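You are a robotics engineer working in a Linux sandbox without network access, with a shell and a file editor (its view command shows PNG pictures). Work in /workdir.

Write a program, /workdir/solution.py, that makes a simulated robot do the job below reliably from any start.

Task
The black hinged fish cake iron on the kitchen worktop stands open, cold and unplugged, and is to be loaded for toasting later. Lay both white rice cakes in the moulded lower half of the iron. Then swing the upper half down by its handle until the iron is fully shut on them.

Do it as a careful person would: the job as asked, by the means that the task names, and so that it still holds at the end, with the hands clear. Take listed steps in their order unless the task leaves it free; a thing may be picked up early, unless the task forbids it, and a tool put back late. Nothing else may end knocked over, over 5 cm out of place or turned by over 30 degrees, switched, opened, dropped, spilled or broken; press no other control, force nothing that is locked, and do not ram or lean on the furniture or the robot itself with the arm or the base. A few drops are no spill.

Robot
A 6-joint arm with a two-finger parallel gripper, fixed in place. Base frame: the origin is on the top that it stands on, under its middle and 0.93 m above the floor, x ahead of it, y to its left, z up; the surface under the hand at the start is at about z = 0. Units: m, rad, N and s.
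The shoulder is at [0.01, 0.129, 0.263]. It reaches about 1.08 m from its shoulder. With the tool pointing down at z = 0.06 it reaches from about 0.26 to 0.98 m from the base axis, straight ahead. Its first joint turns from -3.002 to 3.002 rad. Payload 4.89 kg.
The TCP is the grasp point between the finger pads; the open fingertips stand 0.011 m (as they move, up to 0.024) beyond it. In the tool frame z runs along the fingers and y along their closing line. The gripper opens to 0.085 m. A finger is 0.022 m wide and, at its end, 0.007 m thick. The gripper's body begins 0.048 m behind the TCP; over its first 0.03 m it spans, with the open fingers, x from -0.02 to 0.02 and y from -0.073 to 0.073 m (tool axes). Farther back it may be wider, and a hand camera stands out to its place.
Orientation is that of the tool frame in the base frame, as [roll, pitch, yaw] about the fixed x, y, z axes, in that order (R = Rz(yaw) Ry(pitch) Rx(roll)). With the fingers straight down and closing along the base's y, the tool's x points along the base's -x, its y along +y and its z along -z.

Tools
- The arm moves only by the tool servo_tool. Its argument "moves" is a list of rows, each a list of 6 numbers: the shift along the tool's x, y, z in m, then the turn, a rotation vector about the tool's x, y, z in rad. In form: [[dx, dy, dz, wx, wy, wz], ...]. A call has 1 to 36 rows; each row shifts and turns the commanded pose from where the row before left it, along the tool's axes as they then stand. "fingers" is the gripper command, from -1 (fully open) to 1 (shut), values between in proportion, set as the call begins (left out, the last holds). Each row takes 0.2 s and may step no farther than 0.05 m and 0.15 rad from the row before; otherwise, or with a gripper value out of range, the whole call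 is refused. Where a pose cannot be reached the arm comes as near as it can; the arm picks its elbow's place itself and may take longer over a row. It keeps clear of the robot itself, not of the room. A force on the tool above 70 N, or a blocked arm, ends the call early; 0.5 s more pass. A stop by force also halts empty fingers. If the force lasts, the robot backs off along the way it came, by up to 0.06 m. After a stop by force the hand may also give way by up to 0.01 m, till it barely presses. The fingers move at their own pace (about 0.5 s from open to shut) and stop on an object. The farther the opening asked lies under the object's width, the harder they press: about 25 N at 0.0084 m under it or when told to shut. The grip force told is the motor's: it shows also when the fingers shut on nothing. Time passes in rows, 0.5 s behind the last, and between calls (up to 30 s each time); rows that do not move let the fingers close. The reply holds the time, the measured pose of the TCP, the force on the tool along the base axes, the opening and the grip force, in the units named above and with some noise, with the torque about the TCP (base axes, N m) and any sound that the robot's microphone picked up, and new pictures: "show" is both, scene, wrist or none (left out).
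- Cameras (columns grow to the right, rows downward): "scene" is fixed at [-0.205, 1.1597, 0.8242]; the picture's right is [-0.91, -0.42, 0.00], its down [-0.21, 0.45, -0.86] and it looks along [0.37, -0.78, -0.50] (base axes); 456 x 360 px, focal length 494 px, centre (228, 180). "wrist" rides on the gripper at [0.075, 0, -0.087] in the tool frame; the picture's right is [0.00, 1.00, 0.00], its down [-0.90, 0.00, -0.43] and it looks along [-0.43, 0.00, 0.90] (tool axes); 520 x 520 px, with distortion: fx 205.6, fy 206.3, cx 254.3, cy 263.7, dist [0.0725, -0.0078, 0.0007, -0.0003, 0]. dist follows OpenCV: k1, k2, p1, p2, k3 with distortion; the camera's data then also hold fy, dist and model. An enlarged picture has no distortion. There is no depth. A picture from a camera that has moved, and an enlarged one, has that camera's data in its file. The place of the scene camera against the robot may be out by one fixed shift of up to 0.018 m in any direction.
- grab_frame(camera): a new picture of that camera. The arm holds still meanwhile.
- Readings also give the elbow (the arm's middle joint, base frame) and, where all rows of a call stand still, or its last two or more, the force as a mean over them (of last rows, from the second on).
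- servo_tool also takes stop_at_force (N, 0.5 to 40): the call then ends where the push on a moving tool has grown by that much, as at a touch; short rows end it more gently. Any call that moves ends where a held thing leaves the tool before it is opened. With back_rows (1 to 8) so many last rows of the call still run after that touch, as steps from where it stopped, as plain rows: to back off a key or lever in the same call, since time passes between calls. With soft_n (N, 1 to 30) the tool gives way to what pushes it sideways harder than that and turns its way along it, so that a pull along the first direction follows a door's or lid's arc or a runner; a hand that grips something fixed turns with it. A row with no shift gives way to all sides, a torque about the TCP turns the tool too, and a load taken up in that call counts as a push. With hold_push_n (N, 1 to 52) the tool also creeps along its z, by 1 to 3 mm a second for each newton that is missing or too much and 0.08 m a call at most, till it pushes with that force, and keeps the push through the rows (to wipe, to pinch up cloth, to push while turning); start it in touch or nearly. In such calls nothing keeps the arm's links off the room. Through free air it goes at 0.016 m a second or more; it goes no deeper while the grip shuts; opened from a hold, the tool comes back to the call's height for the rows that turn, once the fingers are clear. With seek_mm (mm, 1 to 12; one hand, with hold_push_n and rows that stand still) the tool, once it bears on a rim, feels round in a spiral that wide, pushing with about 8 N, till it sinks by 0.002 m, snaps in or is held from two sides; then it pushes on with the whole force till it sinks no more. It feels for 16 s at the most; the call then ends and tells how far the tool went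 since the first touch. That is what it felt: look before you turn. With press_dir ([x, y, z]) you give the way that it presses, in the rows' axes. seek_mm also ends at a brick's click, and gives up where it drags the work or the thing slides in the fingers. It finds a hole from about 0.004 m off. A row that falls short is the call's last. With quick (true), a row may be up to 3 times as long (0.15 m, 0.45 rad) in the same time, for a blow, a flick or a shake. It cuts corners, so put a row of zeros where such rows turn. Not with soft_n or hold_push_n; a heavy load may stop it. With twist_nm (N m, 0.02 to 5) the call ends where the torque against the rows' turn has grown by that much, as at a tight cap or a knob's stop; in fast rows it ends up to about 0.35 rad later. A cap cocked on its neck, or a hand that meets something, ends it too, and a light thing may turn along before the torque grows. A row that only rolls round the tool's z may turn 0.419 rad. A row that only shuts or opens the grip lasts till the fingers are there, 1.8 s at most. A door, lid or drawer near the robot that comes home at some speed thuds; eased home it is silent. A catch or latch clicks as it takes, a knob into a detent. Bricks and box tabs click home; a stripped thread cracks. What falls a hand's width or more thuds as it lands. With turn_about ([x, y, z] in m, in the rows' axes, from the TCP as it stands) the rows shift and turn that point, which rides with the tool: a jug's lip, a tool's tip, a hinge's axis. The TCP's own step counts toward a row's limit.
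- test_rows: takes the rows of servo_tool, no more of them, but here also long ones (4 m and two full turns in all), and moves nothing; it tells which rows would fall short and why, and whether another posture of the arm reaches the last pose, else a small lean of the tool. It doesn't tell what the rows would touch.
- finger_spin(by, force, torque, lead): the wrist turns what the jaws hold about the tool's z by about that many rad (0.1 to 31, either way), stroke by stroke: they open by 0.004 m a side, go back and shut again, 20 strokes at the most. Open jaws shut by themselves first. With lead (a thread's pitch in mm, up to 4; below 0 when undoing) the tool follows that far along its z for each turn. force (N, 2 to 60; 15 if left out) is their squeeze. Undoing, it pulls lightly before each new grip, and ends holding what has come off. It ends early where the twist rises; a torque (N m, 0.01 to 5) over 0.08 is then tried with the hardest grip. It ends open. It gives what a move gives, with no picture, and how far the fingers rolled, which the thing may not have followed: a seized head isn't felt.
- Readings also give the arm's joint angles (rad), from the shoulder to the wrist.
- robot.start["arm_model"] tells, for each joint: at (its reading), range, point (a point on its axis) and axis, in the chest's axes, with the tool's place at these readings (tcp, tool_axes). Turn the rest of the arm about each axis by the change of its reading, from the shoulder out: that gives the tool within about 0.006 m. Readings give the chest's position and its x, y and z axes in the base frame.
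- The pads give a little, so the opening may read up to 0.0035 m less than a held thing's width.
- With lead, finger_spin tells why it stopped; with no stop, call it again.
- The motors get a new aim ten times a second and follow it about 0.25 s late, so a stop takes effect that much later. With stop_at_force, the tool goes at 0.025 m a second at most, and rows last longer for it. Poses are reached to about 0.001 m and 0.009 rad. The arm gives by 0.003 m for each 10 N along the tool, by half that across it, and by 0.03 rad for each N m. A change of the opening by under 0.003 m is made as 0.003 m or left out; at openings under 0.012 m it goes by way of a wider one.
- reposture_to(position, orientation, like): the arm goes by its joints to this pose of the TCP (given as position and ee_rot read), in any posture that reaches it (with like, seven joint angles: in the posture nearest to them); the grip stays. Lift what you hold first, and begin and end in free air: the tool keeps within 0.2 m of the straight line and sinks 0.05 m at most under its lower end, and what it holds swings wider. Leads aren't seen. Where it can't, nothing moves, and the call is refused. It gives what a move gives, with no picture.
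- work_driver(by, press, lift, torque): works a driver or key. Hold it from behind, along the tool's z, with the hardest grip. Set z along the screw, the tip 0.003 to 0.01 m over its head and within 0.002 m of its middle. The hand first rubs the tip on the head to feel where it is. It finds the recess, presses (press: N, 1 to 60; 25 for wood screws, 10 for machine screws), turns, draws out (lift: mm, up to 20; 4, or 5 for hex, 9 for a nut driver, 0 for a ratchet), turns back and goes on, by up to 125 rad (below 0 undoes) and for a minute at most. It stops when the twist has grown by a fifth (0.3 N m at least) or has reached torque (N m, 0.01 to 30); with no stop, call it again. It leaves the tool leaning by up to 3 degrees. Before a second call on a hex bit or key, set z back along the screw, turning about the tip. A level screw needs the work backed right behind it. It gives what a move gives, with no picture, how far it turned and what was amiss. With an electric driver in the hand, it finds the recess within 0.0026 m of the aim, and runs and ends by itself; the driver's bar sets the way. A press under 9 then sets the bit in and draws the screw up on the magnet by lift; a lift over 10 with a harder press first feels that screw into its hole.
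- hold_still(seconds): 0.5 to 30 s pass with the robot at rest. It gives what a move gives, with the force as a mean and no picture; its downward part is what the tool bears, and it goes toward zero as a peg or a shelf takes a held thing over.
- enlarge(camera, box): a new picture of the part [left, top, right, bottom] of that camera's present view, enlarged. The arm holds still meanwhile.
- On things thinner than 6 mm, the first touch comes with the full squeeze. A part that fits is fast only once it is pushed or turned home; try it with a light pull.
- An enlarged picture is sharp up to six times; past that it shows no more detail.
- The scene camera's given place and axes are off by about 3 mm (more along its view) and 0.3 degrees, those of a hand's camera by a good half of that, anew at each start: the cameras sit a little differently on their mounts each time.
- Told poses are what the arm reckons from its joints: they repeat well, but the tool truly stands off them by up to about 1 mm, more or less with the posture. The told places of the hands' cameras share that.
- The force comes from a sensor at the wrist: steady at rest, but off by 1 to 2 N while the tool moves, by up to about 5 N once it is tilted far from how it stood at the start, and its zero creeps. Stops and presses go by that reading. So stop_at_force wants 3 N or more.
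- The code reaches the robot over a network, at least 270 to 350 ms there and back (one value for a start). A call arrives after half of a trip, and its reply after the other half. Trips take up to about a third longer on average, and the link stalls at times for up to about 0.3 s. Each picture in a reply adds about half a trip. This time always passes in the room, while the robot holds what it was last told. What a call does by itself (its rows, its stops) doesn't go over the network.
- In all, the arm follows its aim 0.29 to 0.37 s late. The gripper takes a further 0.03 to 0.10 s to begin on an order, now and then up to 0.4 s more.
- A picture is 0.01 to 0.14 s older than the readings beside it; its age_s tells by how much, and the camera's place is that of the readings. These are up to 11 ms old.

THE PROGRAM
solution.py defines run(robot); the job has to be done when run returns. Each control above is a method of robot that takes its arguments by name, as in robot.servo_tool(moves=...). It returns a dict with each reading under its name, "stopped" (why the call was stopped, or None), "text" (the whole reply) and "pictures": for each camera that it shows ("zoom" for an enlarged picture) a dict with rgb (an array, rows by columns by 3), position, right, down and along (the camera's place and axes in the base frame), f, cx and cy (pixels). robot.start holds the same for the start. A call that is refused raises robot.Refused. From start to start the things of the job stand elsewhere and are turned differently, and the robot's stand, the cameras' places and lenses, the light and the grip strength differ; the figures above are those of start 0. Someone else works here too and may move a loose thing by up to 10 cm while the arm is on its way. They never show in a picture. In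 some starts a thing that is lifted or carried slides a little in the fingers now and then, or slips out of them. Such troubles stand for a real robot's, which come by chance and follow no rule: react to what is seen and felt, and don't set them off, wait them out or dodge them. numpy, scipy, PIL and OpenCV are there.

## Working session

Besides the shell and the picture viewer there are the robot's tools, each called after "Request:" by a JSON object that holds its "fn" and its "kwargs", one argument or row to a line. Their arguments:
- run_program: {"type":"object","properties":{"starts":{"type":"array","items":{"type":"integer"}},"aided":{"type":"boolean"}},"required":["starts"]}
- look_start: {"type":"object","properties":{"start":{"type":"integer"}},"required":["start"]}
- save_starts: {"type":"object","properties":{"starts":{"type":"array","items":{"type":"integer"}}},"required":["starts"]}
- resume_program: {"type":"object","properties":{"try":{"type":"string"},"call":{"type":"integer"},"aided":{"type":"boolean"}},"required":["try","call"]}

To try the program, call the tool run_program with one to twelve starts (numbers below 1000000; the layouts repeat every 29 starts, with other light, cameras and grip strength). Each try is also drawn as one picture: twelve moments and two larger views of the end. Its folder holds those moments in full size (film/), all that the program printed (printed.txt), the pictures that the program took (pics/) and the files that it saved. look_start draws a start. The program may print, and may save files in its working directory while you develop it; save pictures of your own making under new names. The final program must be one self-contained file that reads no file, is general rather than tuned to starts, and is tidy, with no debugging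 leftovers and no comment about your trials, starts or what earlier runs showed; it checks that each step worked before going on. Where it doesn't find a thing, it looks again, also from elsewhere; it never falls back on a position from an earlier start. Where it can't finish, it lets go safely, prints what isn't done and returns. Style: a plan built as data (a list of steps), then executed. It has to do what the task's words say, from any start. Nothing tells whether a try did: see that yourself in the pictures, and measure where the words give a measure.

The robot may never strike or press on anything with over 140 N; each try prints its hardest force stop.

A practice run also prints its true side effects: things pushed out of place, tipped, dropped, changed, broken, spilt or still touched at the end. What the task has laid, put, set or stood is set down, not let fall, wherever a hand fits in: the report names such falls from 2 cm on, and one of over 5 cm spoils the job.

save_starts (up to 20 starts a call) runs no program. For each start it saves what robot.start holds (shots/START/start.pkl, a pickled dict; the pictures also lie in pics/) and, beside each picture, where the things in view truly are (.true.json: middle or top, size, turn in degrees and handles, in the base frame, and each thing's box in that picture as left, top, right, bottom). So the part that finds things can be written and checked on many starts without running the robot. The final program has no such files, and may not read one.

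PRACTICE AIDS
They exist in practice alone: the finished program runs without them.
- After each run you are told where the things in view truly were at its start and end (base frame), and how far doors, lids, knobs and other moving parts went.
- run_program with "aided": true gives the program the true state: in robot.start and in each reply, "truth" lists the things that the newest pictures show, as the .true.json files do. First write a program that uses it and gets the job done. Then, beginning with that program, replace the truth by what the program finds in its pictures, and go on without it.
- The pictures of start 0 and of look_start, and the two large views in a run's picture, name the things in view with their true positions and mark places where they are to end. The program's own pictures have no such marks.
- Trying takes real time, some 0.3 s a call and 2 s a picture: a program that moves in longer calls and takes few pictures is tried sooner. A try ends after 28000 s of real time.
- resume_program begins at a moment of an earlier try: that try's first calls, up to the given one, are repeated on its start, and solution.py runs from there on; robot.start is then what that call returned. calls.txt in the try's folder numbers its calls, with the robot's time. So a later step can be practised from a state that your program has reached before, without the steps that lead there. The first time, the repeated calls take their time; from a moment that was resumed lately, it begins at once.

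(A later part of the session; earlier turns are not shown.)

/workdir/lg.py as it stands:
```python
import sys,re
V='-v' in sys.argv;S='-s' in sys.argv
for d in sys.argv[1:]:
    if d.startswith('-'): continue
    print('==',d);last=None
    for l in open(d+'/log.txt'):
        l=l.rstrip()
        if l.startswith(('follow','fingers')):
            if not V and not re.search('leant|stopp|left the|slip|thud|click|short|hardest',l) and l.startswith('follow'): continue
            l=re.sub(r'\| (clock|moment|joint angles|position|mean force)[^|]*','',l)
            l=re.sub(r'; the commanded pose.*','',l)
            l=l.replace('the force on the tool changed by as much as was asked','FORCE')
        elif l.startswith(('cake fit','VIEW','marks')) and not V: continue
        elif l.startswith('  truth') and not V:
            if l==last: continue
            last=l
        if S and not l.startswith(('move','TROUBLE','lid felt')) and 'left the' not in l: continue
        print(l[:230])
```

Request:
{"fn": "run_program", "kwargs": {
  "starts": [36,48,49,50,51,53,54,55,57],
  "aided": true
}}

```text
start 36: the program ran to its end; ended at 175 s after 81 calls; force stops 0; side effects: none; picture: runs/021_start36/film.png
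truly, at the start (base frame, m): rice cake middle [0.332, 0.426, 0.008], turned -93.0 degrees; fish cake iron top [0.247, 0.29, 0.038], turned -135.0 degrees; rice cake middle [0.354, 0.516, 0.008], turned -135.0 degrees; fish cake iron lid middle [0.333, 0.205, 0.168], turned to 100.0 degrees (shut 0.0, open 100.0); kettle lid middle [0.504, 0.306, 0.174], turned -135.0 degrees; toaster oven door middle [0.364, 0.05, 0.123], turned to -0.0 degrees (shut 0.0, open 88.0); fish cake iron cord middle [0.4, 0.215, 0.03]; fish cake iron middle [0.24, 0.297, 0.035], turned -135.0 degrees; electric kettle middle [0.5, 0.302, 0.092], turned -135.0 degrees; fish cake iron bake button middle [0.129, 0.323, 0.042], slid to -0.0 (shut 0.0, open 0.003); toaster oven heat dial middle [0.228, -0.074, 0.16], turned to 0.0 degrees (shut 0.0, open 210.0); kettle base middle [0.504, 0.306, 0.006], turned -135.0 degrees; left wall cupboard door middle [0.467, 0.171, 0.76], turned to 0.0 degrees (shut 0.0, open 92.0); electric kettle switch middle [0.556, 0.358, 0.029], turned to 0.1 degrees (shut 0.0, open 18.0); kettle base cord middle [0.516, 0.418, 0.008]
truly, at the end (base frame, m): rice cake middle [0.225, 0.311, 0.046], turned -135.0 degrees; fish cake iron top [0.248, 0.29, 0.038], turned -135.0 degrees; rice cake middle [0.274, 0.263, 0.046], turned -135.0 degrees; fish cake iron lid middle [0.244, 0.293, 0.078], turned to -0.0 degrees (shut 0.0, open 100.0); fish cake iron bake button middle [0.129, 0.323, 0.042], slid to -0.0 (shut 0.0, open 0.003); fish cake iron middle [0.241, 0.297, 0.035], turned -135.0 degrees; fish cake iron cord middle [0.4, 0.215, 0.03]; kettle lid middle [0.504, 0.306, 0.174], turned -135.0 degrees; toaster oven door middle [0.364, 0.05, 0.123],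 turned to -0.0 degrees (shut 0.0, open 88.0); electric kettle middle [0.5, 0.302, 0.092], turned -135.0 degrees; fish cake iron plug middle [0.445, 0.177, 0.015], turned -135.0 degrees; kettle base middle [0.504, 0.306, 0.006], turned -135.0 degrees; kettle base cord middle [0.516, 0.418, 0.008]; electric kettle switch middle [0.556, 0.358, 0.029], turned to 0.1 degrees (shut 0.0, open 18.0); toaster oven heat dial middle [0.228, -0.074, 0.16], turned to 0.0 degrees (shut 0.0, open 210.0); toaster oven timer dial middle [0.228, -0.074, 0.08], turned to 0.0 degrees (shut 0.0, open 270.0)
truly, parts that move: fish cake iron lid turns from 0 (shut) to 100 (open) degrees: 100 at the start, -0 to 100 on the way, -0 at the end; toaster oven door turns from 0 (shut) to 88 (open) degrees: -0 at the start, -0 to -0 on the way, -0 at the end; fish cake iron bake button slides from 0 (shut) to 3 (open) mm: -0 at the start, -0 to -0 on the way, -0 at the end; toaster oven heat dial turns from 0 (shut) to 210 (open) degrees: 0 at the start, 0 to 0 on the way, 0 at the end; left wall cupboard door turns from 0 (shut) to 92 (open) degrees: 0 at the start, 0 to 0 on the way, 0 at the end; electric kettle switch turns from 0 (shut) to 18 (open) degrees: 0.1 at the start, 0.1 to 0.1 on the way, 0.1 at the end; toaster oven timer dial turns from 0 (shut) to 270 (open) degrees: 0 at the start, 0 to 0 on the way, 0 at the end; toaster oven crumb tray slides from 0 (shut) to 150 (open) mm: 0 at the start, 0 to 0 on the way, 0 at the end
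done: find the iron and the rice cakes
done: lay the first rice cake in the mould
done: lay the second rice cake in the mould
done: swing the lid shut by its handle and take the hand clear

start 48: the program ran to its end; ended at 184 s after 94 calls; force stops 0; side effects: none; picture: runs/021_start48/film.png
truly, at the start (base frame, m): rice cake middle [0.305, 0.489, 0.008], turned 119.0 degrees; fish cake iron top [0.247, 0.29, 0.038], turned -135.0 degrees; rice cake middle [0.37, 0.405, 0.008], turned 176.0 degrees; fish cake iron lid middle [0.333, 0.205, 0.168], turned to 100.0 degrees (shut 0.0, open 100.0); kettle lid middle [0.504, 0.306, 0.174], turned -135.0 degrees; left wall cupboard door middle [0.467, 0.171, 0.76], turned to 0.0 degrees (shut 0.0, open 92.0); electric kettle middle [0.5, 0.302, 0.092], turned -135.0 degrees; fish cake iron middle [0.24, 0.297, 0.035], turned -135.0 degrees
truly, at the end (base frame, m): rice cake middle [0.27, 0.266, 0.046], turned 45.0 degrees; fish cake iron top [0.247, 0.29, 0.038], turned -135.0 degrees; rice cake middle [0.224, 0.313, 0.046], turned -135.0 degrees; fish cake iron lid middle [0.243, 0.294, 0.078], turned to -0.0 degrees (shut 0.0, open 100.0); fish cake iron bake button middle [0.129, 0.323, 0.042], slid to -0.0 (shut 0.0, open 0.003); fish cake iron middle [0.24, 0.297, 0.035], turned -135.0 degrees; fish cake iron cord middle [0.4, 0.215, 0.03]; kettle lid middle [0.504, 0.306, 0.174], turned -135.0 degrees; toaster oven door middle [0.364, 0.05, 0.123], turned to -0.0 degrees (shut 0.0, open 88.0); electric kettle middle [0.5, 0.302, 0.092], turned -135.0 degrees; fish cake iron plug middle [0.445, 0.177, 0.015], turned -135.0 degrees; kettle base middle [0.504, 0.306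, 0.006], turned -135.0 degrees; kettle base cord middle [0.516, 0.418, 0.008]; electric kettle switch middle [0.556, 0.358, 0.029], turned to 0.1 degrees (shut 0.0, open 18.0); toaster oven heat dial middle [0.228, -0.074, 0.16], turned to 0.0 degrees (shut 0.0, open 210.0); toaster oven timer dial middle [0.228, -0.074, 0.08], turned to 0.0 degrees (shut 0.0, open 270.0)
truly, parts that move: fish cake iron lid turns from 0 (shut) to 100 (open) degrees: 100 at the start, -0 to 100 on the way, -0 at the end; left wall cupboard door turns from 0 (shut) to 92 (open) degrees: 0 at the start, 0 to 0 on the way, 0 at the end; fish cake iron bake button slides from 0 (shut) to 3 (open) mm: -0 at the start, -0 to -0 on the way, -0 at the end; toaster oven door turns from 0 (shut) to 88 (open) degrees: -0 at the start, -0 to -0 on the way, -0 at the end; electric kettle switch turns from 0 (shut) to 18 (open) degrees: 0.1 at the start, 0.1 to 0.1 on the way, 0.1 at the end; toaster oven heat dial turns from 0 (shut) to 210 (open) degrees: 0 at the start, 0 to 0 on the way, 0 at the end; toaster oven timer dial turns from 0 (shut) to 270 (open) degrees: 0 at the start, 0 to 0 on the way, 0 at the end; toaster oven crumb tray slides from 0 (shut) to 150 (open) mm: 0 at the start, 0 to 0 on the way, 0 at the end
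done: find the iron and the rice cakes
  trouble: the rice cake is no longer where it was seen
done: lay the first rice cake in the mould
done: lay the second rice cake in the mould
done: swing the lid shut by its handle and take the hand clear

start 49: the program ran to its end; ended at 251 s after 117 calls; force stops 0; side effects: none; picture: runs/021_start49/film.png
truly, at the start (base frame, m): rice cake middle [0.331, 0.409, 0.008], turned 111.0 degrees; fish cake iron top [0.247, 0.29, 0.038], turned -135.0 degrees; rice cake middle [0.373, 0.556, 0.008], turned -10.0 degrees; fish cake iron lid middle [0.333, 0.205, 0.168], turned to 100.0 degrees (shut 0.0, open 100.0)
truly, at the end (base frame, m): rice cake middle [0.221, 0.314, 0.046], turned 45.0 degrees; fish cake iron top [0.247, 0.29, 0.038], turned -135.0 degrees; fish cake iron lid middle [0.244, 0.294, 0.078], turned to -0.0 degrees (shut 0.0, open 100.0); fish cake iron bake button middle [0.129, 0.323, 0.042], slid to -0.0 (shut 0.0, open 0.003); fish cake iron middle [0.24, 0.297, 0.035], turned -135.0 degrees; fish cake iron cord middle [0.4, 0.215, 0.03]; kettle lid middle [0.504, 0.306, 0.174], turned -135.0 degrees; toaster oven door middle [0.364, 0.05, 0.123], turned to -0.0 degrees (shut 0.0, open 88.0); electric kettle middle [0.5, 0.302, 0.092], turned -135.0 degrees; fish cake iron plug middle [0.445, 0.177, 0.015], turned -135.0 degrees; kettle base middle [0.504, 0.306, 0.006], turned -135.0 degrees; kettle base cord middle [0.516, 0.418, 0.008]; electric kettle switch middle [0.556, 0.358, 0.029], turned to 0.1 degrees (shut 0.0, open 18.0); toaster oven heat dial middle [0.228, -0.074, 0.16], turned to 0.0 degrees (shut 0.0, open 210.0); toaster oven timer dial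 middle [0.228, -0.074, 0.08], turned to 0.0 degrees (shut 0.0, open 270.0); toaster oven crumb tray middle [0.427, -0.022, 0.023], slid to 0.0 (shut 0.0, open 0.15)
truly, parts that move: fish cake iron lid turns from 0 (shut) to 100 (open) degrees: 100 at the start, -0 to 100 on the way, -0 at the end; fish cake iron bake button slides from 0 (shut) to 3 (open) mm: -0 at the start, -0 to -0 on the way, -0 at the end; toaster oven door turns from 0 (shut) to 88 (open) degrees: -0 at the start, -0 to -0 on the way, -0 at the end; electric kettle switch turns from 0 (shut) to 18 (open) degrees: 0.1 at the start, 0.1 to 0.1 on the way, 0.1 at the end; toaster oven heat dial turns from 0 (shut) to 210 (open) degrees: 0 at the start, 0 to 0 on the way, 0 at the end; toaster oven timer dial turns from 0 (shut) to 270 (open) degrees: 0 at the start, 0 to 0 on the way, 0 at the end; toaster oven crumb tray slides from 0 (shut) to 150 (open) mm: 0 at the start, 0 to 0 on the way, 0 at the end
done: find the iron and the rice cakes
done: lay the first rice cake in the mould
  trouble: the rice cake slipped out
  trouble: the rice cake is no longer where it was seen
done: lay the second rice cake in the mould
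done: swing the lid shut by its handle and take the hand clear

start 50: the program ran to its end; ended at 212 s after 94 calls; force stops 0; side effects: none; picture: runs/021_start50/film.png
truly, at the start (base frame, m): rice cake middle [0.348, 0.519, 0.008], turned 32.0 degrees; fish cake iron top [0.247, 0.29, 0.038], turned -135.0 degrees; rice cake middle [0.375, 0.383, 0.008], turned -80.0 degrees; fish cake iron lid middle [0.333, 0.205, 0.168], turned to 100.0 degrees (shut 0.0, open 100.0); left wall cupboard door middle [0.467, 0.171, 0.76], turned to 0.0 degrees (shut 0.0, open 92.0); kettle lid middle [0.504, 0.306, 0.174], turned -135.0 degrees
truly, at the end (base frame, m): rice cake middle [0.27, 0.262, 0.046], turned 45.0 degrees; fish cake iron top [0.247, 0.29, 0.038], turned -135.0 degrees; rice cake middle [0.223, 0.311, 0.046], turned -135.0 degrees; fish cake iron lid middle [0.244, 0.294, 0.078], turned to -0.0 degrees (shut 0.0, open 100.0); fish cake iron bake button middle [0.129, 0.323, 0.042], slid to -0.0 (shut 0.0, open 0.003); fish cake iron middle [0.24, 0.297, 0.035], turned -135.0 degrees; fish cake iron cord middle [0.4, 0.215, 0.03]; kettle lid middle [0.504, 0.306, 0.174], turned -135.0 degrees; toaster oven door middle [0.364, 0.05, 0.123], turned to -0.0 degrees (shut 0.0, open 88.0); electric kettle middle [0.5, 0.302, 0.092], turned -135.0 degrees; fish cake iron plug middle [0.445, 0.177, 0.015], turned -135.0 degrees; kettle base middle [0.504, 0.306, 0.006], turned -135.0 degrees; kettle base cord middle [0.516, 0.418, 0.008]; electric kettle switch middle [0.556, 0.358, 0.029], turned to 0.1 degrees (shut 0.0, open 18.0); toaster oven heat dial middle [0.228, -0.074, 0.16], turned to 0.0 degrees (shut 0.0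, open 210.0); toaster oven timer dial middle [0.228, -0.074, 0.08], turned to 0.0 degrees (shut 0.0, open 270.0)
truly, parts that move: fish cake iron lid turns from 0 (shut) to 100 (open) degrees: 100 at the start, -0 to 100 on the way, -0 at the end; left wall cupboard door turns from 0 (shut) to 92 (open) degrees: 0 at the start, 0 to 0 on the way, 0 at the end; fish cake iron bake button slides from 0 (shut) to 3 (open) mm: -0 at the start, -0 to -0 on the way, -0 at the end; toaster oven door turns from 0 (shut) to 88 (open) degrees: -0 at the start, -0 to -0 on the way, -0 at the end; electric kettle switch turns from 0 (shut) to 18 (open) degrees: 0.1 at the start, 0.1 to 0.1 on the way, 0.1 at the end; toaster oven heat dial turns from 0 (shut) to 210 (open) degrees: 0 at the start, 0 to 0 on the way, 0 at the end; toaster oven timer dial turns from 0 (shut) to 270 (open) degrees: 0 at the start, 0 to 0 on the way, 0 at the end; toaster oven crumb tray slides from 0 (shut) to 150 (open) mm: 0 at the start, 0 to 0 on the way, 0 at the end
done: find the iron and the rice cakes
done: lay the first rice cake in the mould
  trouble: the rice cake is no longer where it was seen
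done: lay the second rice cake in the mould
done: swing the lid shut by its handle and take the hand clear

start 51: the program ran to its end; ended at 165 s after 80 calls; force stops 0; side effects: none; picture: runs/021_start51/film.png
truly, at the start (base frame, m): rice cake middle [0.366, 0.403, 0.008], turned -86.0 degrees; fish cake iron top [0.247, 0.29, 0.038], turned -135.0 degrees; rice cake middle [0.366, 0.555, 0.008], turned 39.0 degrees; fish cake iron lid middle [0.333, 0.205, 0.168], turned to 100.0 degrees (shut 0.0, open 100.0); kettle lid middle [0.504, 0.306, 0.174], turned -135.0 degrees; toaster oven door middle [0.364, 0.05, 0.123], turned to -0.0 degrees (shut 0.0, open 88.0); fish cake iron cord middle [0.4, 0.215, 0.03]; fish cake iron middle [0.24, 0.297, 0.035], turned -135.0 degrees; electric kettle middle [0.5, 0.302, 0.092], turned -135.0 degrees; fish cake iron bake button middle [0.129, 0.323, 0.042], slid to -0.0 (shut 0.0, open 0.003); toaster oven heat dial middle [0.228, -0.074, 0.16], turned to 0.0 degrees (shut 0.0, open 210.0); kettle base middle [0.504, 0.306, 0.006], turned -135.0 degrees; left wall cupboard door middle [0.467, 0.171, 0.76], turned to 0.0 degrees (shut 0.0, open 92.0); electric kettle switch middle [0.556, 0.358, 0.029], turned to 0.1 degrees (shut 0.0, open 18.0); kettle base cord middle [0.516, 0.418, 0.008]
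truly, at the end (base frame, m): rice cake middle [0.225, 0.311, 0.046], turned -135.0 degrees; fish cake iron top [0.247, 0.29, 0.038], turned -135.0 degrees; rice cake middle [0.273, 0.263, 0.046], turned 45.0 degrees; fish cake iron lid middle [0.244, 0.294, 0.078], turned to -0.0 degrees (shut 0.0, open 100.0); fish cake iron bake button middle [0.129, 0.323, 0.042], slid to -0.0 (shut 0.0, open 0.003); fish cake iron middle [0.24, 0.297, 0.035], turned -135.0 degrees; fish cake iron cord middle [0.4, 0.215, 0.03]; kettle lid middle [0.504, 0.306, 0.174], turned -135.0 degrees; toaster oven door middle [0.364, 0.05, 0.123], turned to -0.0 degrees (shut 0.0, open 88.0); electric kettle middle [0.5, 0.302, 0.092], turned -135.0 degrees; fish cake iron plug middle [0.445, 0.177, 0.015], turned -135.0 degrees; kettle base middle [0.504, 0.306, 0.006], turned -135.0 degrees; kettle base cord middle [0.516, 0.418, 0.008]; electric kettle switch middle [0.556, 0.358, 0.029], turned to 0.1 degrees (shut 0.0, open 18.0); toaster oven heat dial middle [0.228, -0.074, 0.16], turned to 0.0 degrees (shut 0.0, open 210.0); toaster oven timer dial middle [0.228, -0.074, 0.08], turned to 0.0 degrees (shut 0.0, open 270.0)
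truly, parts that move: fish cake iron lid turns from 0 (shut) to 100 (open) degrees: 100 at the start, -0 to 100 on the way, -0 at the end; toaster oven door turns from 0 (shut) to 88 (open) degrees: -0 at the start, -0 to -0 on the way, -0 at the end; fish cake iron bake button slides from 0 (shut) to 3 (open) mm: -0 at the start, -0 to -0 on the way, -0 at the end; toaster oven heat dial turns from 0 (shut) to 210 (open) degrees: 0 at the start, 0 to 0 on the way, 0 at the end; left wall cupboard door turns from 0 (shut) to 92 (open) degrees: 0 at the start, 0 to 0 on the way, 0 at the end; electric kettle switch turns from 0 (shut) to 18 (open) degrees: 0.1 at the start, 0.1 to 0.1 on the way, 0.1 at the end; toaster oven timer dial turns from 0 (shut) to 270 (open) degrees: 0 at the start, 0 to 0 on the way, 0 at the end; toaster oven crumb tray slides from 0 (shut) to 150 (open) mm: 0 at the start, 0 to 0 on the way, 0 at the end
done: find the iron and the rice cakes
done: lay the first rice cake in the mould
done: lay the second rice cake in the mould
done: swing the lid shut by its handle and take the hand clear

start 53: the program ran to its end; ended at 159 s after 82 calls; force stops 0; side effects: none; picture: runs/021_start53/film.png
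truly, at the start (base frame, m): rice cake middle [0.342, 0.427, 0.008], turned -131.0 degrees; fish cake iron top [0.247, 0.29, 0.038], turned -135.0 degrees; rice cake middle [0.327, 0.519, 0.008], turned -162.0 degrees; fish cake iron lid middle [0.333, 0.205, 0.168], turned to 100.0 degrees (shut 0.0, open 100.0)
truly, at the end (base frame, m): rice cake middle [0.226, 0.313, 0.046], turned -135.0 degrees; fish cake iron top [0.247, 0.29, 0.038], turned -135.0 degrees; rice cake middle [0.272, 0.266, 0.046], turned -135.0 degrees; fish cake iron lid middle [0.244, 0.294, 0.078], turned to -0.0 degrees (shut 0.0, open 100.0); fish cake iron bake button middle [0.129, 0.323, 0.042], slid to -0.0 (shut 0.0, open 0.003); fish cake iron middle [0.24, 0.297, 0.035], turned -135.0 degrees; fish cake iron cord middle [0.4, 0.215, 0.03]; kettle lid middle [0.504, 0.306, 0.174], turned -135.0 degrees; toaster oven door middle [0.364, 0.05, 0.123], turned to -0.0 degrees (shut 0.0, open 88.0); electric kettle middle [0.5, 0.302, 0.092], turned -135.0 degrees; fish cake iron plug middle [0.445, 0.177, 0.015], turned -135.0 degrees; kettle base middle [0.504, 0.306, 0.006], turned -135.0 degrees; kettle base cord middle [0.516, 0.418, 0.008]; electric kettle switch middle [0.556, 0.358, 0.029], turned to 0.1 degrees (shut 0.0, open 18.0); toaster oven heat dial middle [0.228, -0.074, 0.16], turned to 0.0 degrees (shut 0.0, open 210.0); toaster oven timer dial middle [0.228, -0.074, 0.08], turned to 0.0 degrees (shut 0.0, open 270.0)
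truly, parts that move: fish cake iron lid turns from 0 (shut) to 100 (open) degrees: 100 at the start, -0 to 100 on the way, -0 at the end; fish cake iron bake button slides from 0 (shut) to 3 (open) mm: -0 at the start, -0 to -0 on the way, -0 at the end; toaster oven door turns from 0 (shut) to 88 (open) degrees: -0 at the start, -0 to -0 on the way, -0 at the end; electric kettle switch turns from 0 (shut) to 18 (open) degrees: 0.1 at the start, 0.1 to 0.1 on the way, 0.1 at the end; toaster oven heat dial turns from 0 (shut) to 210 (open) degrees: 0 at the start, 0 to 0 on the way, 0 at the end; toaster oven timer dial turns from 0 (shut) to 270 (open) degrees: 0 at the start, 0 to 0 on the way, 0 at the end; toaster oven crumb tray slides from 0 (shut) to 150 (open) mm: 0 at the start, 0 to 0 on the way, 0 at the end
done: find the iron and the rice cakes
done: lay the first rice cake in the mould
done: lay the second rice cake in the mould
done: swing the lid shut by its handle and take the hand clear

start 54: the program ran to its end; ended at 183 s after 93 calls; force stops 0; side effects: none; picture: runs/021_start54/film.png
truly, at the start (base frame, m): rice cake middle [0.37, 0.415, 0.008], turned 59.0 degrees; fish cake iron top [0.247, 0.29, 0.038], turned -135.0 degrees; rice cake middle [0.354, 0.516, 0.008], turned -135.0 degrees; fish cake iron lid middle [0.333, 0.205, 0.168], turned to 100.0 degrees (shut 0.0, open 100.0); kettle lid middle [0.504, 0.306, 0.174], turned -135.0 degrees; toaster oven door middle [0.364, 0.05, 0.123], turned to -0.0 degrees (shut 0.0, open 88.0); fish cake iron middle [0.24, 0.297, 0.035], turned -135.0 degrees; electric kettle middle [0.5, 0.302, 0.092], turned -135.0 degrees; fish cake iron bake button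 middle [0.129, 0.323, 0.042], slid to -0.0 (shut 0.0, open 0.003); toaster oven heat dial middle [0.228, -0.074, 0.16], turned to 0.0 degrees (shut 0.0, open 210.0); kettle base middle [0.504, 0.306, 0.006], turned -135.0 degrees; electric kettle switch middle [0.556, 0.358, 0.029], turned to 0.1 degrees (shut 0.0, open 18.0); kettle base cord middle [0.516, 0.418, 0.008]
truly, at the end (base frame, m): rice cake middle [0.229, 0.306, 0.046], turned 45.0 degrees; fish cake iron top [0.248, 0.289, 0.038], turned -135.0 degrees; rice cake middle [0.273, 0.262, 0.046], turned -135.0 degrees; fish cake iron lid middle [0.244, 0.293, 0.078], turned to -0.0 degrees (shut 0.0, open 100.0); fish cake iron bake button middle [0.129, 0.322, 0.042], slid to -0.0 (shut 0.0, open 0.003); fish cake iron middle [0.241, 0.296, 0.035], turned -135.0 degrees; fish cake iron cord middle [0.4, 0.215, 0.03]; kettle lid middle [0.504, 0.306, 0.174], turned -135.0 degrees; toaster oven door middle [0.364, 0.05, 0.123], turned to -0.0 degrees (shut 0.0, open 88.0); electric kettle middle [0.5, 0.302, 0.092], turned -135.0 degrees; fish cake iron plug middle [0.445, 0.177, 0.015], turned -135.0 degrees; kettle base middle [0.504, 0.306, 0.006], turned -135.0 degrees; kettle base cord middle [0.516, 0.418, 0.008]; electric kettle switch middle [0.556, 0.358, 0.029], turned to 0.1 degrees (shut 0.0, open 18.0); toaster oven heat dial middle [0.228, -0.074, 0.16], turned to 0.0 degrees (shut 0.0, open 210.0); toaster oven crumb tray middle [0.427, -0.022, 0.023], slid to 0.0 (shut 0.0, open 0.15)
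truly, parts that move: fish cake iron lid turns from 0 (shut) to 100 (open) degrees: 100 at the start, -0 to 100 on the way, -0 at the end; toaster oven door turns from 0 (shut) to 88 (open) degrees: -0 at the start, -0 to -0 on the way, -0 at the end; fish cake iron bake button slides from 0 (shut) to 3 (open) mm: -0 at the start, -0 to -0 on the way, -0 at the end; toaster oven heat dial turns from 0 (shut) to 210 (open) degrees: 0 at the start, 0 to 0 on the way, 0 at the end; electric kettle switch turns from 0 (shut) to 18 (open) degrees: 0.1 at the start, 0.1 to 0.1 on the way, 0.1 at the end; toaster oven timer dial turns from 0 (shut) to 270 (open) degrees: 0 at the start, 0 to 0 on the way, 0 at the end; toaster oven crumb tray slides from 0 (shut) to 150 (open) mm: 0 at the start, 0 to 0 on the way, 0 at the end
done: find the iron and the rice cakes
  trouble: the rice cake is no longer where it was seen
done: lay the first rice cake in the mould
done: lay the second rice cake in the mould
done: swing the lid shut by its handle and take the hand clear

start 55: the program ran to its end; ended at 137 s after 62 calls; force stops 0; side effects: none; picture: runs/021_start55/film.png
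truly, at the start (base frame, m): rice cake middle [0.369, 0.403, 0.008], turned -7.0 degrees; fish cake iron top [0.247, 0.29, 0.038], turned -135.0 degrees; rice cake middle [0.3, 0.48, 0.008], turned -82.0 degrees; fish cake iron lid middle [0.333, 0.205, 0.168], turned to 100.0 degrees (shut 0.0, open 100.0); kettle lid middle [0.504, 0.306, 0.174], turned -135.0 degrees; fish cake iron middle [0.24, 0.297, 0.035], turned -135.0 degrees; fish cake iron bake button middle [0.129, 0.323, 0.042], slid to -0.0 (shut 0.0, open 0.003); left wall cupboard door middle [0.467, 0.171, 0.76], turned to 0.0 degrees (shut 0.0, open 92.0)
truly, at the end (base frame, m): rice cake middle [0.271, 0.266, 0.046], turned 45.0 degrees; fish cake iron top [0.247, 0.29, 0.038], turned -135.0 degrees; rice cake middle [0.221, 0.316, 0.046], turned -135.0 degrees; fish cake iron lid middle [0.244, 0.294, 0.078], turned to -0.0 degrees (shut 0.0, open 100.0); fish cake iron bake button middle [0.129, 0.323, 0.042], slid to -0.0 (shut 0.0, open 0.003); fish cake iron middle [0.24, 0.297, 0.035], turned -135.0 degrees; fish cake iron cord middle [0.4, 0.215, 0.03]; kettle lid middle [0.504, 0.306, 0.174], turned -135.0 degrees; toaster oven door middle [0.364, 0.05, 0.123], turned to -0.0 degrees (shut 0.0, open 88.0); electric kettle middle [0.5, 0.302, 0.092], turned -135.0 degrees; fish cake iron plug middle [0.445, 0.177, 0.015], turned -135.0 degrees; kettle base middle [0.504, 0.306, 0.006], turned -135.0 degrees; kettle base cord middle [0.516, 0.418, 0.008]; electric kettle switch middle [0.556, 0.358, 0.029], turned to 0.1 degrees (shut 0.0, open 18.0); toaster oven heat dial middle [0.228, -0.074, 0.16], turned to 0.0 degrees (shut 0.0, open 210.0); toaster oven timer dial middle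 [0.228, -0.074, 0.08], turned to 0.0 degrees (shut 0.0, open 270.0)
truly, parts that move: fish cake iron lid turns from 0 (shut) to 100 (open) degrees: 100 at the start, -0 to 100 on the way, -0 at the end; fish cake iron bake button slides from 0 (shut) to 3 (open) mm: -0 at the start, -0 to -0 on the way, -0 at the end; left wall cupboard door turns from 0 (shut) to 92 (open) degrees: 0 at the start, 0 to 0 on the way, 0 at the end; toaster oven door turns from 0 (shut) to 88 (open) degrees: -0 at the start, -0 to -0 on the way, -0 at the end; electric kettle switch turns from 0 (shut) to 18 (open) degrees: 0.1 at the start, 0.1 to 0.1 on the way, 0.1 at the end; toaster oven heat dial turns from 0 (shut) to 210 (open) degrees: 0 at the start, 0 to 0 on the way, 0 at the end; toaster oven timer dial turns from 0 (shut) to 270 (open) degrees: 0 at the start, 0 to 0 on the way, 0 at the end; toaster oven crumb tray slides from 0 (shut) to 150 (open) mm: 0 at the start, 0 to 0 on the way, 0 at the end
done: find the iron and the rice cakes
done: lay the first rice cake in the mould
done: lay the second rice cake in the mould
done: swing the lid shut by its handle and take the hand clear

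start 57: the program ran to its end; ended at 133 s after 63 calls; force stops 0; side effects: none; picture: runs/021_start57/film.png
truly, at the start (base frame, m): rice cake middle [0.327, 0.502, 0.008], turned 138.0 degrees; fish cake iron top [0.247, 0.29, 0.038], turned -135.0 degrees; rice cake middle [0.371, 0.415, 0.008], turned -145.0 degrees; fish cake iron lid middle [0.333, 0.205, 0.168], turned to 100.0 degrees (shut 0.0, open 100.0); left wall cupboard door middle [0.467, 0.171, 0.76], turned to 0.0 degrees (shut 0.0, open 92.0); kettle lid middle [0.504, 0.306, 0.174], turned -135.0 degrees
truly, at the end (base frame, m): rice cake middle [0.222, 0.313, 0.046], turned -135.0 degrees; fish cake iron top [0.248, 0.29, 0.038], turned -135.0 degrees; rice cake middle [0.27, 0.265, 0.046], turned -135.0 degrees; fish cake iron lid middle [0.244, 0.294, 0.078], turned to -0.0 degrees (shut 0.0, open 100.0); fish cake iron bake button middle [0.129, 0.323, 0.042], slid to -0.0 (shut 0.0, open 0.003); fish cake iron middle [0.24, 0.297, 0.035], turned -135.0 degrees; fish cake iron cord middle [0.4, 0.215, 0.03]; kettle lid middle [0.504, 0.306, 0.174], turned -135.0 degrees; toaster oven door middle [0.364, 0.05, 0.123], turned to -0.0 degrees (shut 0.0, open 88.0); electric kettle middle [0.5, 0.302, 0.092], turned -135.0 degrees; fish cake iron plug middle [0.445, 0.177, 0.015], turned -135.0 degrees; kettle base middle [0.504, 0.306, 0.006], turned -135.0 degrees; kettle base cord middle [0.516, 0.418, 0.008]; electric kettle switch middle [0.556, 0.358, 0.029], turned to 0.1 degrees (shut 0.0, open 18.0); toaster oven heat dial middle [0.228, -0.074, 0.16], turned to 0.0 degrees (shut 0.0, open 210.0); toaster oven timer dial middle [0.228, -0.074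, 0.08], turned to 0.0 degrees (shut 0.0, open 270.0)
truly, parts that move: fish cake iron lid turns from 0 (shut) to 100 (open) degrees: 100 at the start, -0 to 100 on the way, -0 at the end; left wall cupboard door turns from 0 (shut) to 92 (open) degrees: 0 at the start, 0 to 0 on the way, 0 at the end; fish cake iron bake button slides from 0 (shut) to 3 (open) mm: -0 at the start, -0 to -0 on the way, -0 at the end; toaster oven door turns from 0 (shut) to 88 (open) degrees: -0 at the start, -0 to -0 on the way, -0 at the end; electric kettle switch turns from 0 (shut) to 18 (open) degrees: 0.1 at the start, 0.1 to 0.1 on the way, 0.1 at the end; toaster oven heat dial turns from 0 (shut) to 210 (open) degrees: 0 at the start, 0 to 0 on the way, 0 at the end; toaster oven timer dial turns from 0 (shut) to 270 (open) degrees: 0 at the start, 0 to 0 on the way, 0 at the end; toaster oven crumb tray slides from 0 (shut) to 150 (open) mm: 0 at the start, 0 to 0 on the way, 0 at the end
done: find the iron and the rice cakes
done: lay the first rice cake in the mould
done: lay the second rice cake in the mould
done: swing the lid shut by its handle and take the hand clear
```

```bash
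cd /workdir && python lg.py runs/021_start49; python chk.py runs/021*
```

```text
== runs/021_start49
  truth [([0.331, 0.409, 0.008], 111.0, 0), ([0.373, 0.556, 0.008], -10.0, 0)]
spotted [1.  3.2 0. ]
iron [ 0.2  1.3 -0. ]
cakes ['base [0.33   0.4093 0.008 ] yaw 111 tilt 0 iron [ 0.026  -0.1439]', 'base [0.3714 0.5561 0.008 ] yaw -9 tilt 0 iron [ 0.1006 -0.2769]'] [(1.0), (0.83)]
move (0.101,-0.276,0.008,36) L32 m2.2/1.1 >(-0.034,0.001,0.046,90) c0.5
hover base [0.3717 0.5551 0.008 ] yaw -9 tilt 0 iron [ 0.0997 -0.2765] [0.79 1.  ] [0.001  0.0029]
fingers 0.0544 clock: 32.6 | wrist_force: [0.5, -1.2, 1.9] | width: 0.0553 | grip_force: 2.0 
follow 17 {} [0.0609 0.1364] clock: 38.2 | wrist_force: [0.9, 0.4, -0.5] | width: 0.0547 | grip_force: 1.9 | stopped in row 14: the held thing left the tool
  truth [([0.331, 0.409, 0.008], 111.0, 0), ([0.27, 0.265, 0.081], 45.0, 1)]
in hand [1.   0.67] slide [ 0.0013  0.0002 -0.008 ] base [0.2717 0.2652 0.0821] yaw 45 tilt 5 iron [-0.0346  0.0004] [1.   0.92 0.96]
follow 16 {'stop_at_force': 3} [0.0086 0.0021] clock: 44.4 | wrist_force: [1.6, -0.2, 0.0] | width: 0.0547 | grip_force: 1.7 | stopped in row 13: FORCE
follow 7 {'stop_at_force': 3} [0.0081 0.0012] clock: 46.2 | wrist_force: [1.7, 0.0, -0.5] | width: 0.0547 | grip_force: 2.0 | stopped in row 4: FORCE
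follow 7 {'stop_at_force': 3} [0.0051 0.0012] clock: 48.1 | wrist_force: [0.8, 0.3, 0.2] | width: 0.0547 | grip_force: 1.8 | stopped in row 5: FORCE
fingers 0.07 clock: 50.1 | wrist_force: [0.7, 0.4, 0.2] | width: 0.0707 | grip_force: 0.0 
  truth [([0.331, 0.409, 0.008], 111.0, 0), ([0.27, 0.265, 0.046], 45.0, 0)]
iron [ 0.3  1.2 -0. ]
cakes ['base [0.269  0.2658 0.046 ] yaw 45 tilt 0 iron [-0.0326  0.0007]', 'base [0.3296 0.4093 0.008 ] yaw 111 tilt 0 iron [ 0.0261 -0.1436]'] [(1.0), (1.0)]
move (0.026,-0.142,0.008,-24) W33 roll7 m0.9/2.2 >(0.066,-0.182,0.008,-68) c1.4
hover base [0.3313 0.4077 0.008 ] yaw 111 tilt 0 iron [ 0.0237 -0.1437] [1. 1.] [0.0024 0.0026]
fingers 0.0363 clock: 85.1 | wrist_force: [-0.1, -1.3, 1.5] | width: 0.0372 | grip_force: 1.7 
follow 2 {} [0.0003 0.0082] clock: 86.8 | wrist_force: [-0.3, -1.2, -0.4] | width: 0.0364 | grip_force: 0.1 | stopped in row 2: the held thing left the tool
again 0.0 0.0364
again 0.1 0.0364
TROUBLE the rice cake slipped out
again 0.0 0.0364
again 0.1 0.0364
again 0.1 0.0364
again 0.2 0.0364
  truth [([0.33, 0.408, 0.008], 112.0, 0), ([0.27, 0.265, 0.046], 45.0, 0)]
iron [ 0.4  1.6 -0.2]
cakes ['base [0.2689 0.2657 0.046 ] yaw 45 tilt 0 iron [-0.0327  0.0003]', 'base [0.3291 0.4086 0.008 ] yaw 112 tilt 0 iron [ 0.0262 -0.143 ]'] [(1.0), (1.0)]
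move (0.026,-0.142,0.008,-23) W33 roll7 m0.8/2.2 >(0.066,-0.181,0.008,-68) c1.6
  truth [([0.379, 0.373, 0.008], 112.0, 0), ([0.27, 0.265, 0.046], 45.0, 0)]
hover base [0.3248 0.4091 0.008 ] yaw 112 tilt 0 iron [ 0.0296 -0.1403] [0.32 1.  ] [0.0044 0.0091]
TROUBLE the rice cake is no longer where it was seen
again 0.2 0.0544
again 0.0 0.0544
iron [ 0.4  1.4 -0. ]
cakes ['base [0.2696 0.2662 0.046 ] yaw 45 tilt 0 iron [-0.0329 -0.0002]', 'base [0.3781 0.373  0.008 ] yaw 113 tilt 0 iron [-0.034  -0.1524]'] [(1.0), (1.0)]
move (-0.034,-0.151,0.008,-22) W32 m0.8/2.0 >(0.057,-0.185,0.008,90) c0.8
hover base [0.3796 0.3714 0.008 ] yaw 112 tilt 0 iron [-0.0362 -0.1523] [0.97 1.  ] [0.0022 0.0079]
fingers 0.0363 clock: 153.0 | wrist_force: [1.1, -0.4, 0.7] | width: 0.0367 | grip_force: 0.7 
  truth [([0.34, 0.462, 0.021], 45.0, 0), ([0.27, 0.265, 0.046], 45.0, 0)]
in hand [0.85 0.56] slide [ 0.0006 -0.0006 -0.0021] base [0.3392 0.4602 0.0191] yaw 46 tilt 3 iron [ 0.0555 -0.1852] [0.85 0.82 0.85]
follow 10 {'stop_at_force': 3} [0.0007 0.0047] clock: 162.0 | wrist_force: [-1.0, -2.4, -0.4] | width: 0.0367 | grip_force: 1.3 | stopped in row 10: FORCE
fingers 0.05 clock: 163.9 | wrist_force: [-1.0, -2.5, -0.1] | width: 0.05 | grip_force: 0.1 
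  truth [([0.34, 0.462, 0.008], 45.0, 0), ([0.27, 0.265, 0.046], 45.0, 0)]
iron [ 0.4  1.3 -0.1]
cakes ['base [0.2691 0.2658 0.046 ] yaw 45 tilt 0 iron [-0.0328  0.0004]', 'base [0.3386 0.462  0.008 ] yaw 45 tilt 0 iron [ 0.0572 -0.1872]'] [(1.0), (1.0)]
move (0.057,-0.186,0.008,-90) L8 m1.2/1.1 >(0.034,0.001,0.046,90) c0.0
hover base [0.3404 0.4605 0.008 ] yaw 45 tilt 0 iron [ 0.0549 -0.1874] [1. 1.] [0.0024 0.001 ]
fingers 0.0544 clock: 191.7 | wrist_force: [0.0, 0.7, 1.7] | width: 0.0553 | grip_force: 1.7 
  truth [([0.221, 0.314, 0.089], 45.0, 0), ([0.27, 0.265, 0.046], 45.0, 0)]
in hand [1.   0.67] slide [-0.001   0.0006 -0.0047] base [0.2207 0.314  0.0843] yaw 45 tilt 26 iron [0.0359 0.002 ] [0.92 0.88 1.  ]
follow 16 {'stop_at_force': 3} [0.0008 0.0022] clock: 201.8 | wrist_force: [-0.5, 0.4, -0.1] | width: 0.0553 | grip_force: 1.6 | stopped in row 16: FORCE
fingers 0.07 clock: 203.8 | wrist_force: [-0.6, 0.3, 0.1] | width: 0.07 | grip_force: 0.1 
  truth [([0.221, 0.314, 0.046], 45.0, 0), ([0.27, 0.265, 0.046], 45.0, 0)]
iron [0.1 1.3 0. ]
cakes ['base [0.2693 0.2653 0.046 ] yaw 45 tilt 0 iron [-0.033   0.0008]', 'base [0.22   0.3143 0.046 ] yaw 45 tilt 0 iron [0.0365 0.001 ]'] [(1.0), (1.0)]
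stand-off [0.9941626 1.0090044]
fingers 0 clock: 230.2 | wrist_force: [1.1, -1.6, 4.2] | width: 0.0136 | grip_force: 26.7 
follow 17 {'stop_at_force': 8} [0.0146 0.0078] clock: 241.7 | wrist_force: [1.8, -2.5, 1.1] | width: 0.0136 | grip_force: 26.6 | stopped in row 13: FORCE
lid felt -0.20184139399249304
fingers 0.03 clock: 243.6 | wrist_force: [1.4, -1.0, -0.9] | width: 0.0304 | grip_force: 0.0 
hover ok 26 [[0.79, 0.84, 1.0, 1.0, 1.0], [1.0, 1.0, 1.0, 1.0, 1.0], [0.0, 0.001, 0.002, 0.004, 0.005], [0.0, 0.0, 0.003, 0.01, 0.011]]
hover rejected [[0.13, 1.0, 0.0037, 0.0646], [0.32, 1.0, 0.0044, 0.0091], [0.26, 1.0, 0.0064, 0.012], [0.19, 1.0, 0.0054, 0.0151]]
grip [0.7, 1.325, 1.95, 2.525, 3.6] dFz [0.74, 0.748, 1.22, 1.825, 2.64]
in hand [[0.79, 0.826, 0.96, 1.0, 1.0], [0.424, 0.544, 0.922, 2.413, 2.879], [-8.7, -7.92, -3.2, 0.28, 2.7]]
survey [0.83, 0.948, 1.0, 1.0, 1.0]
```

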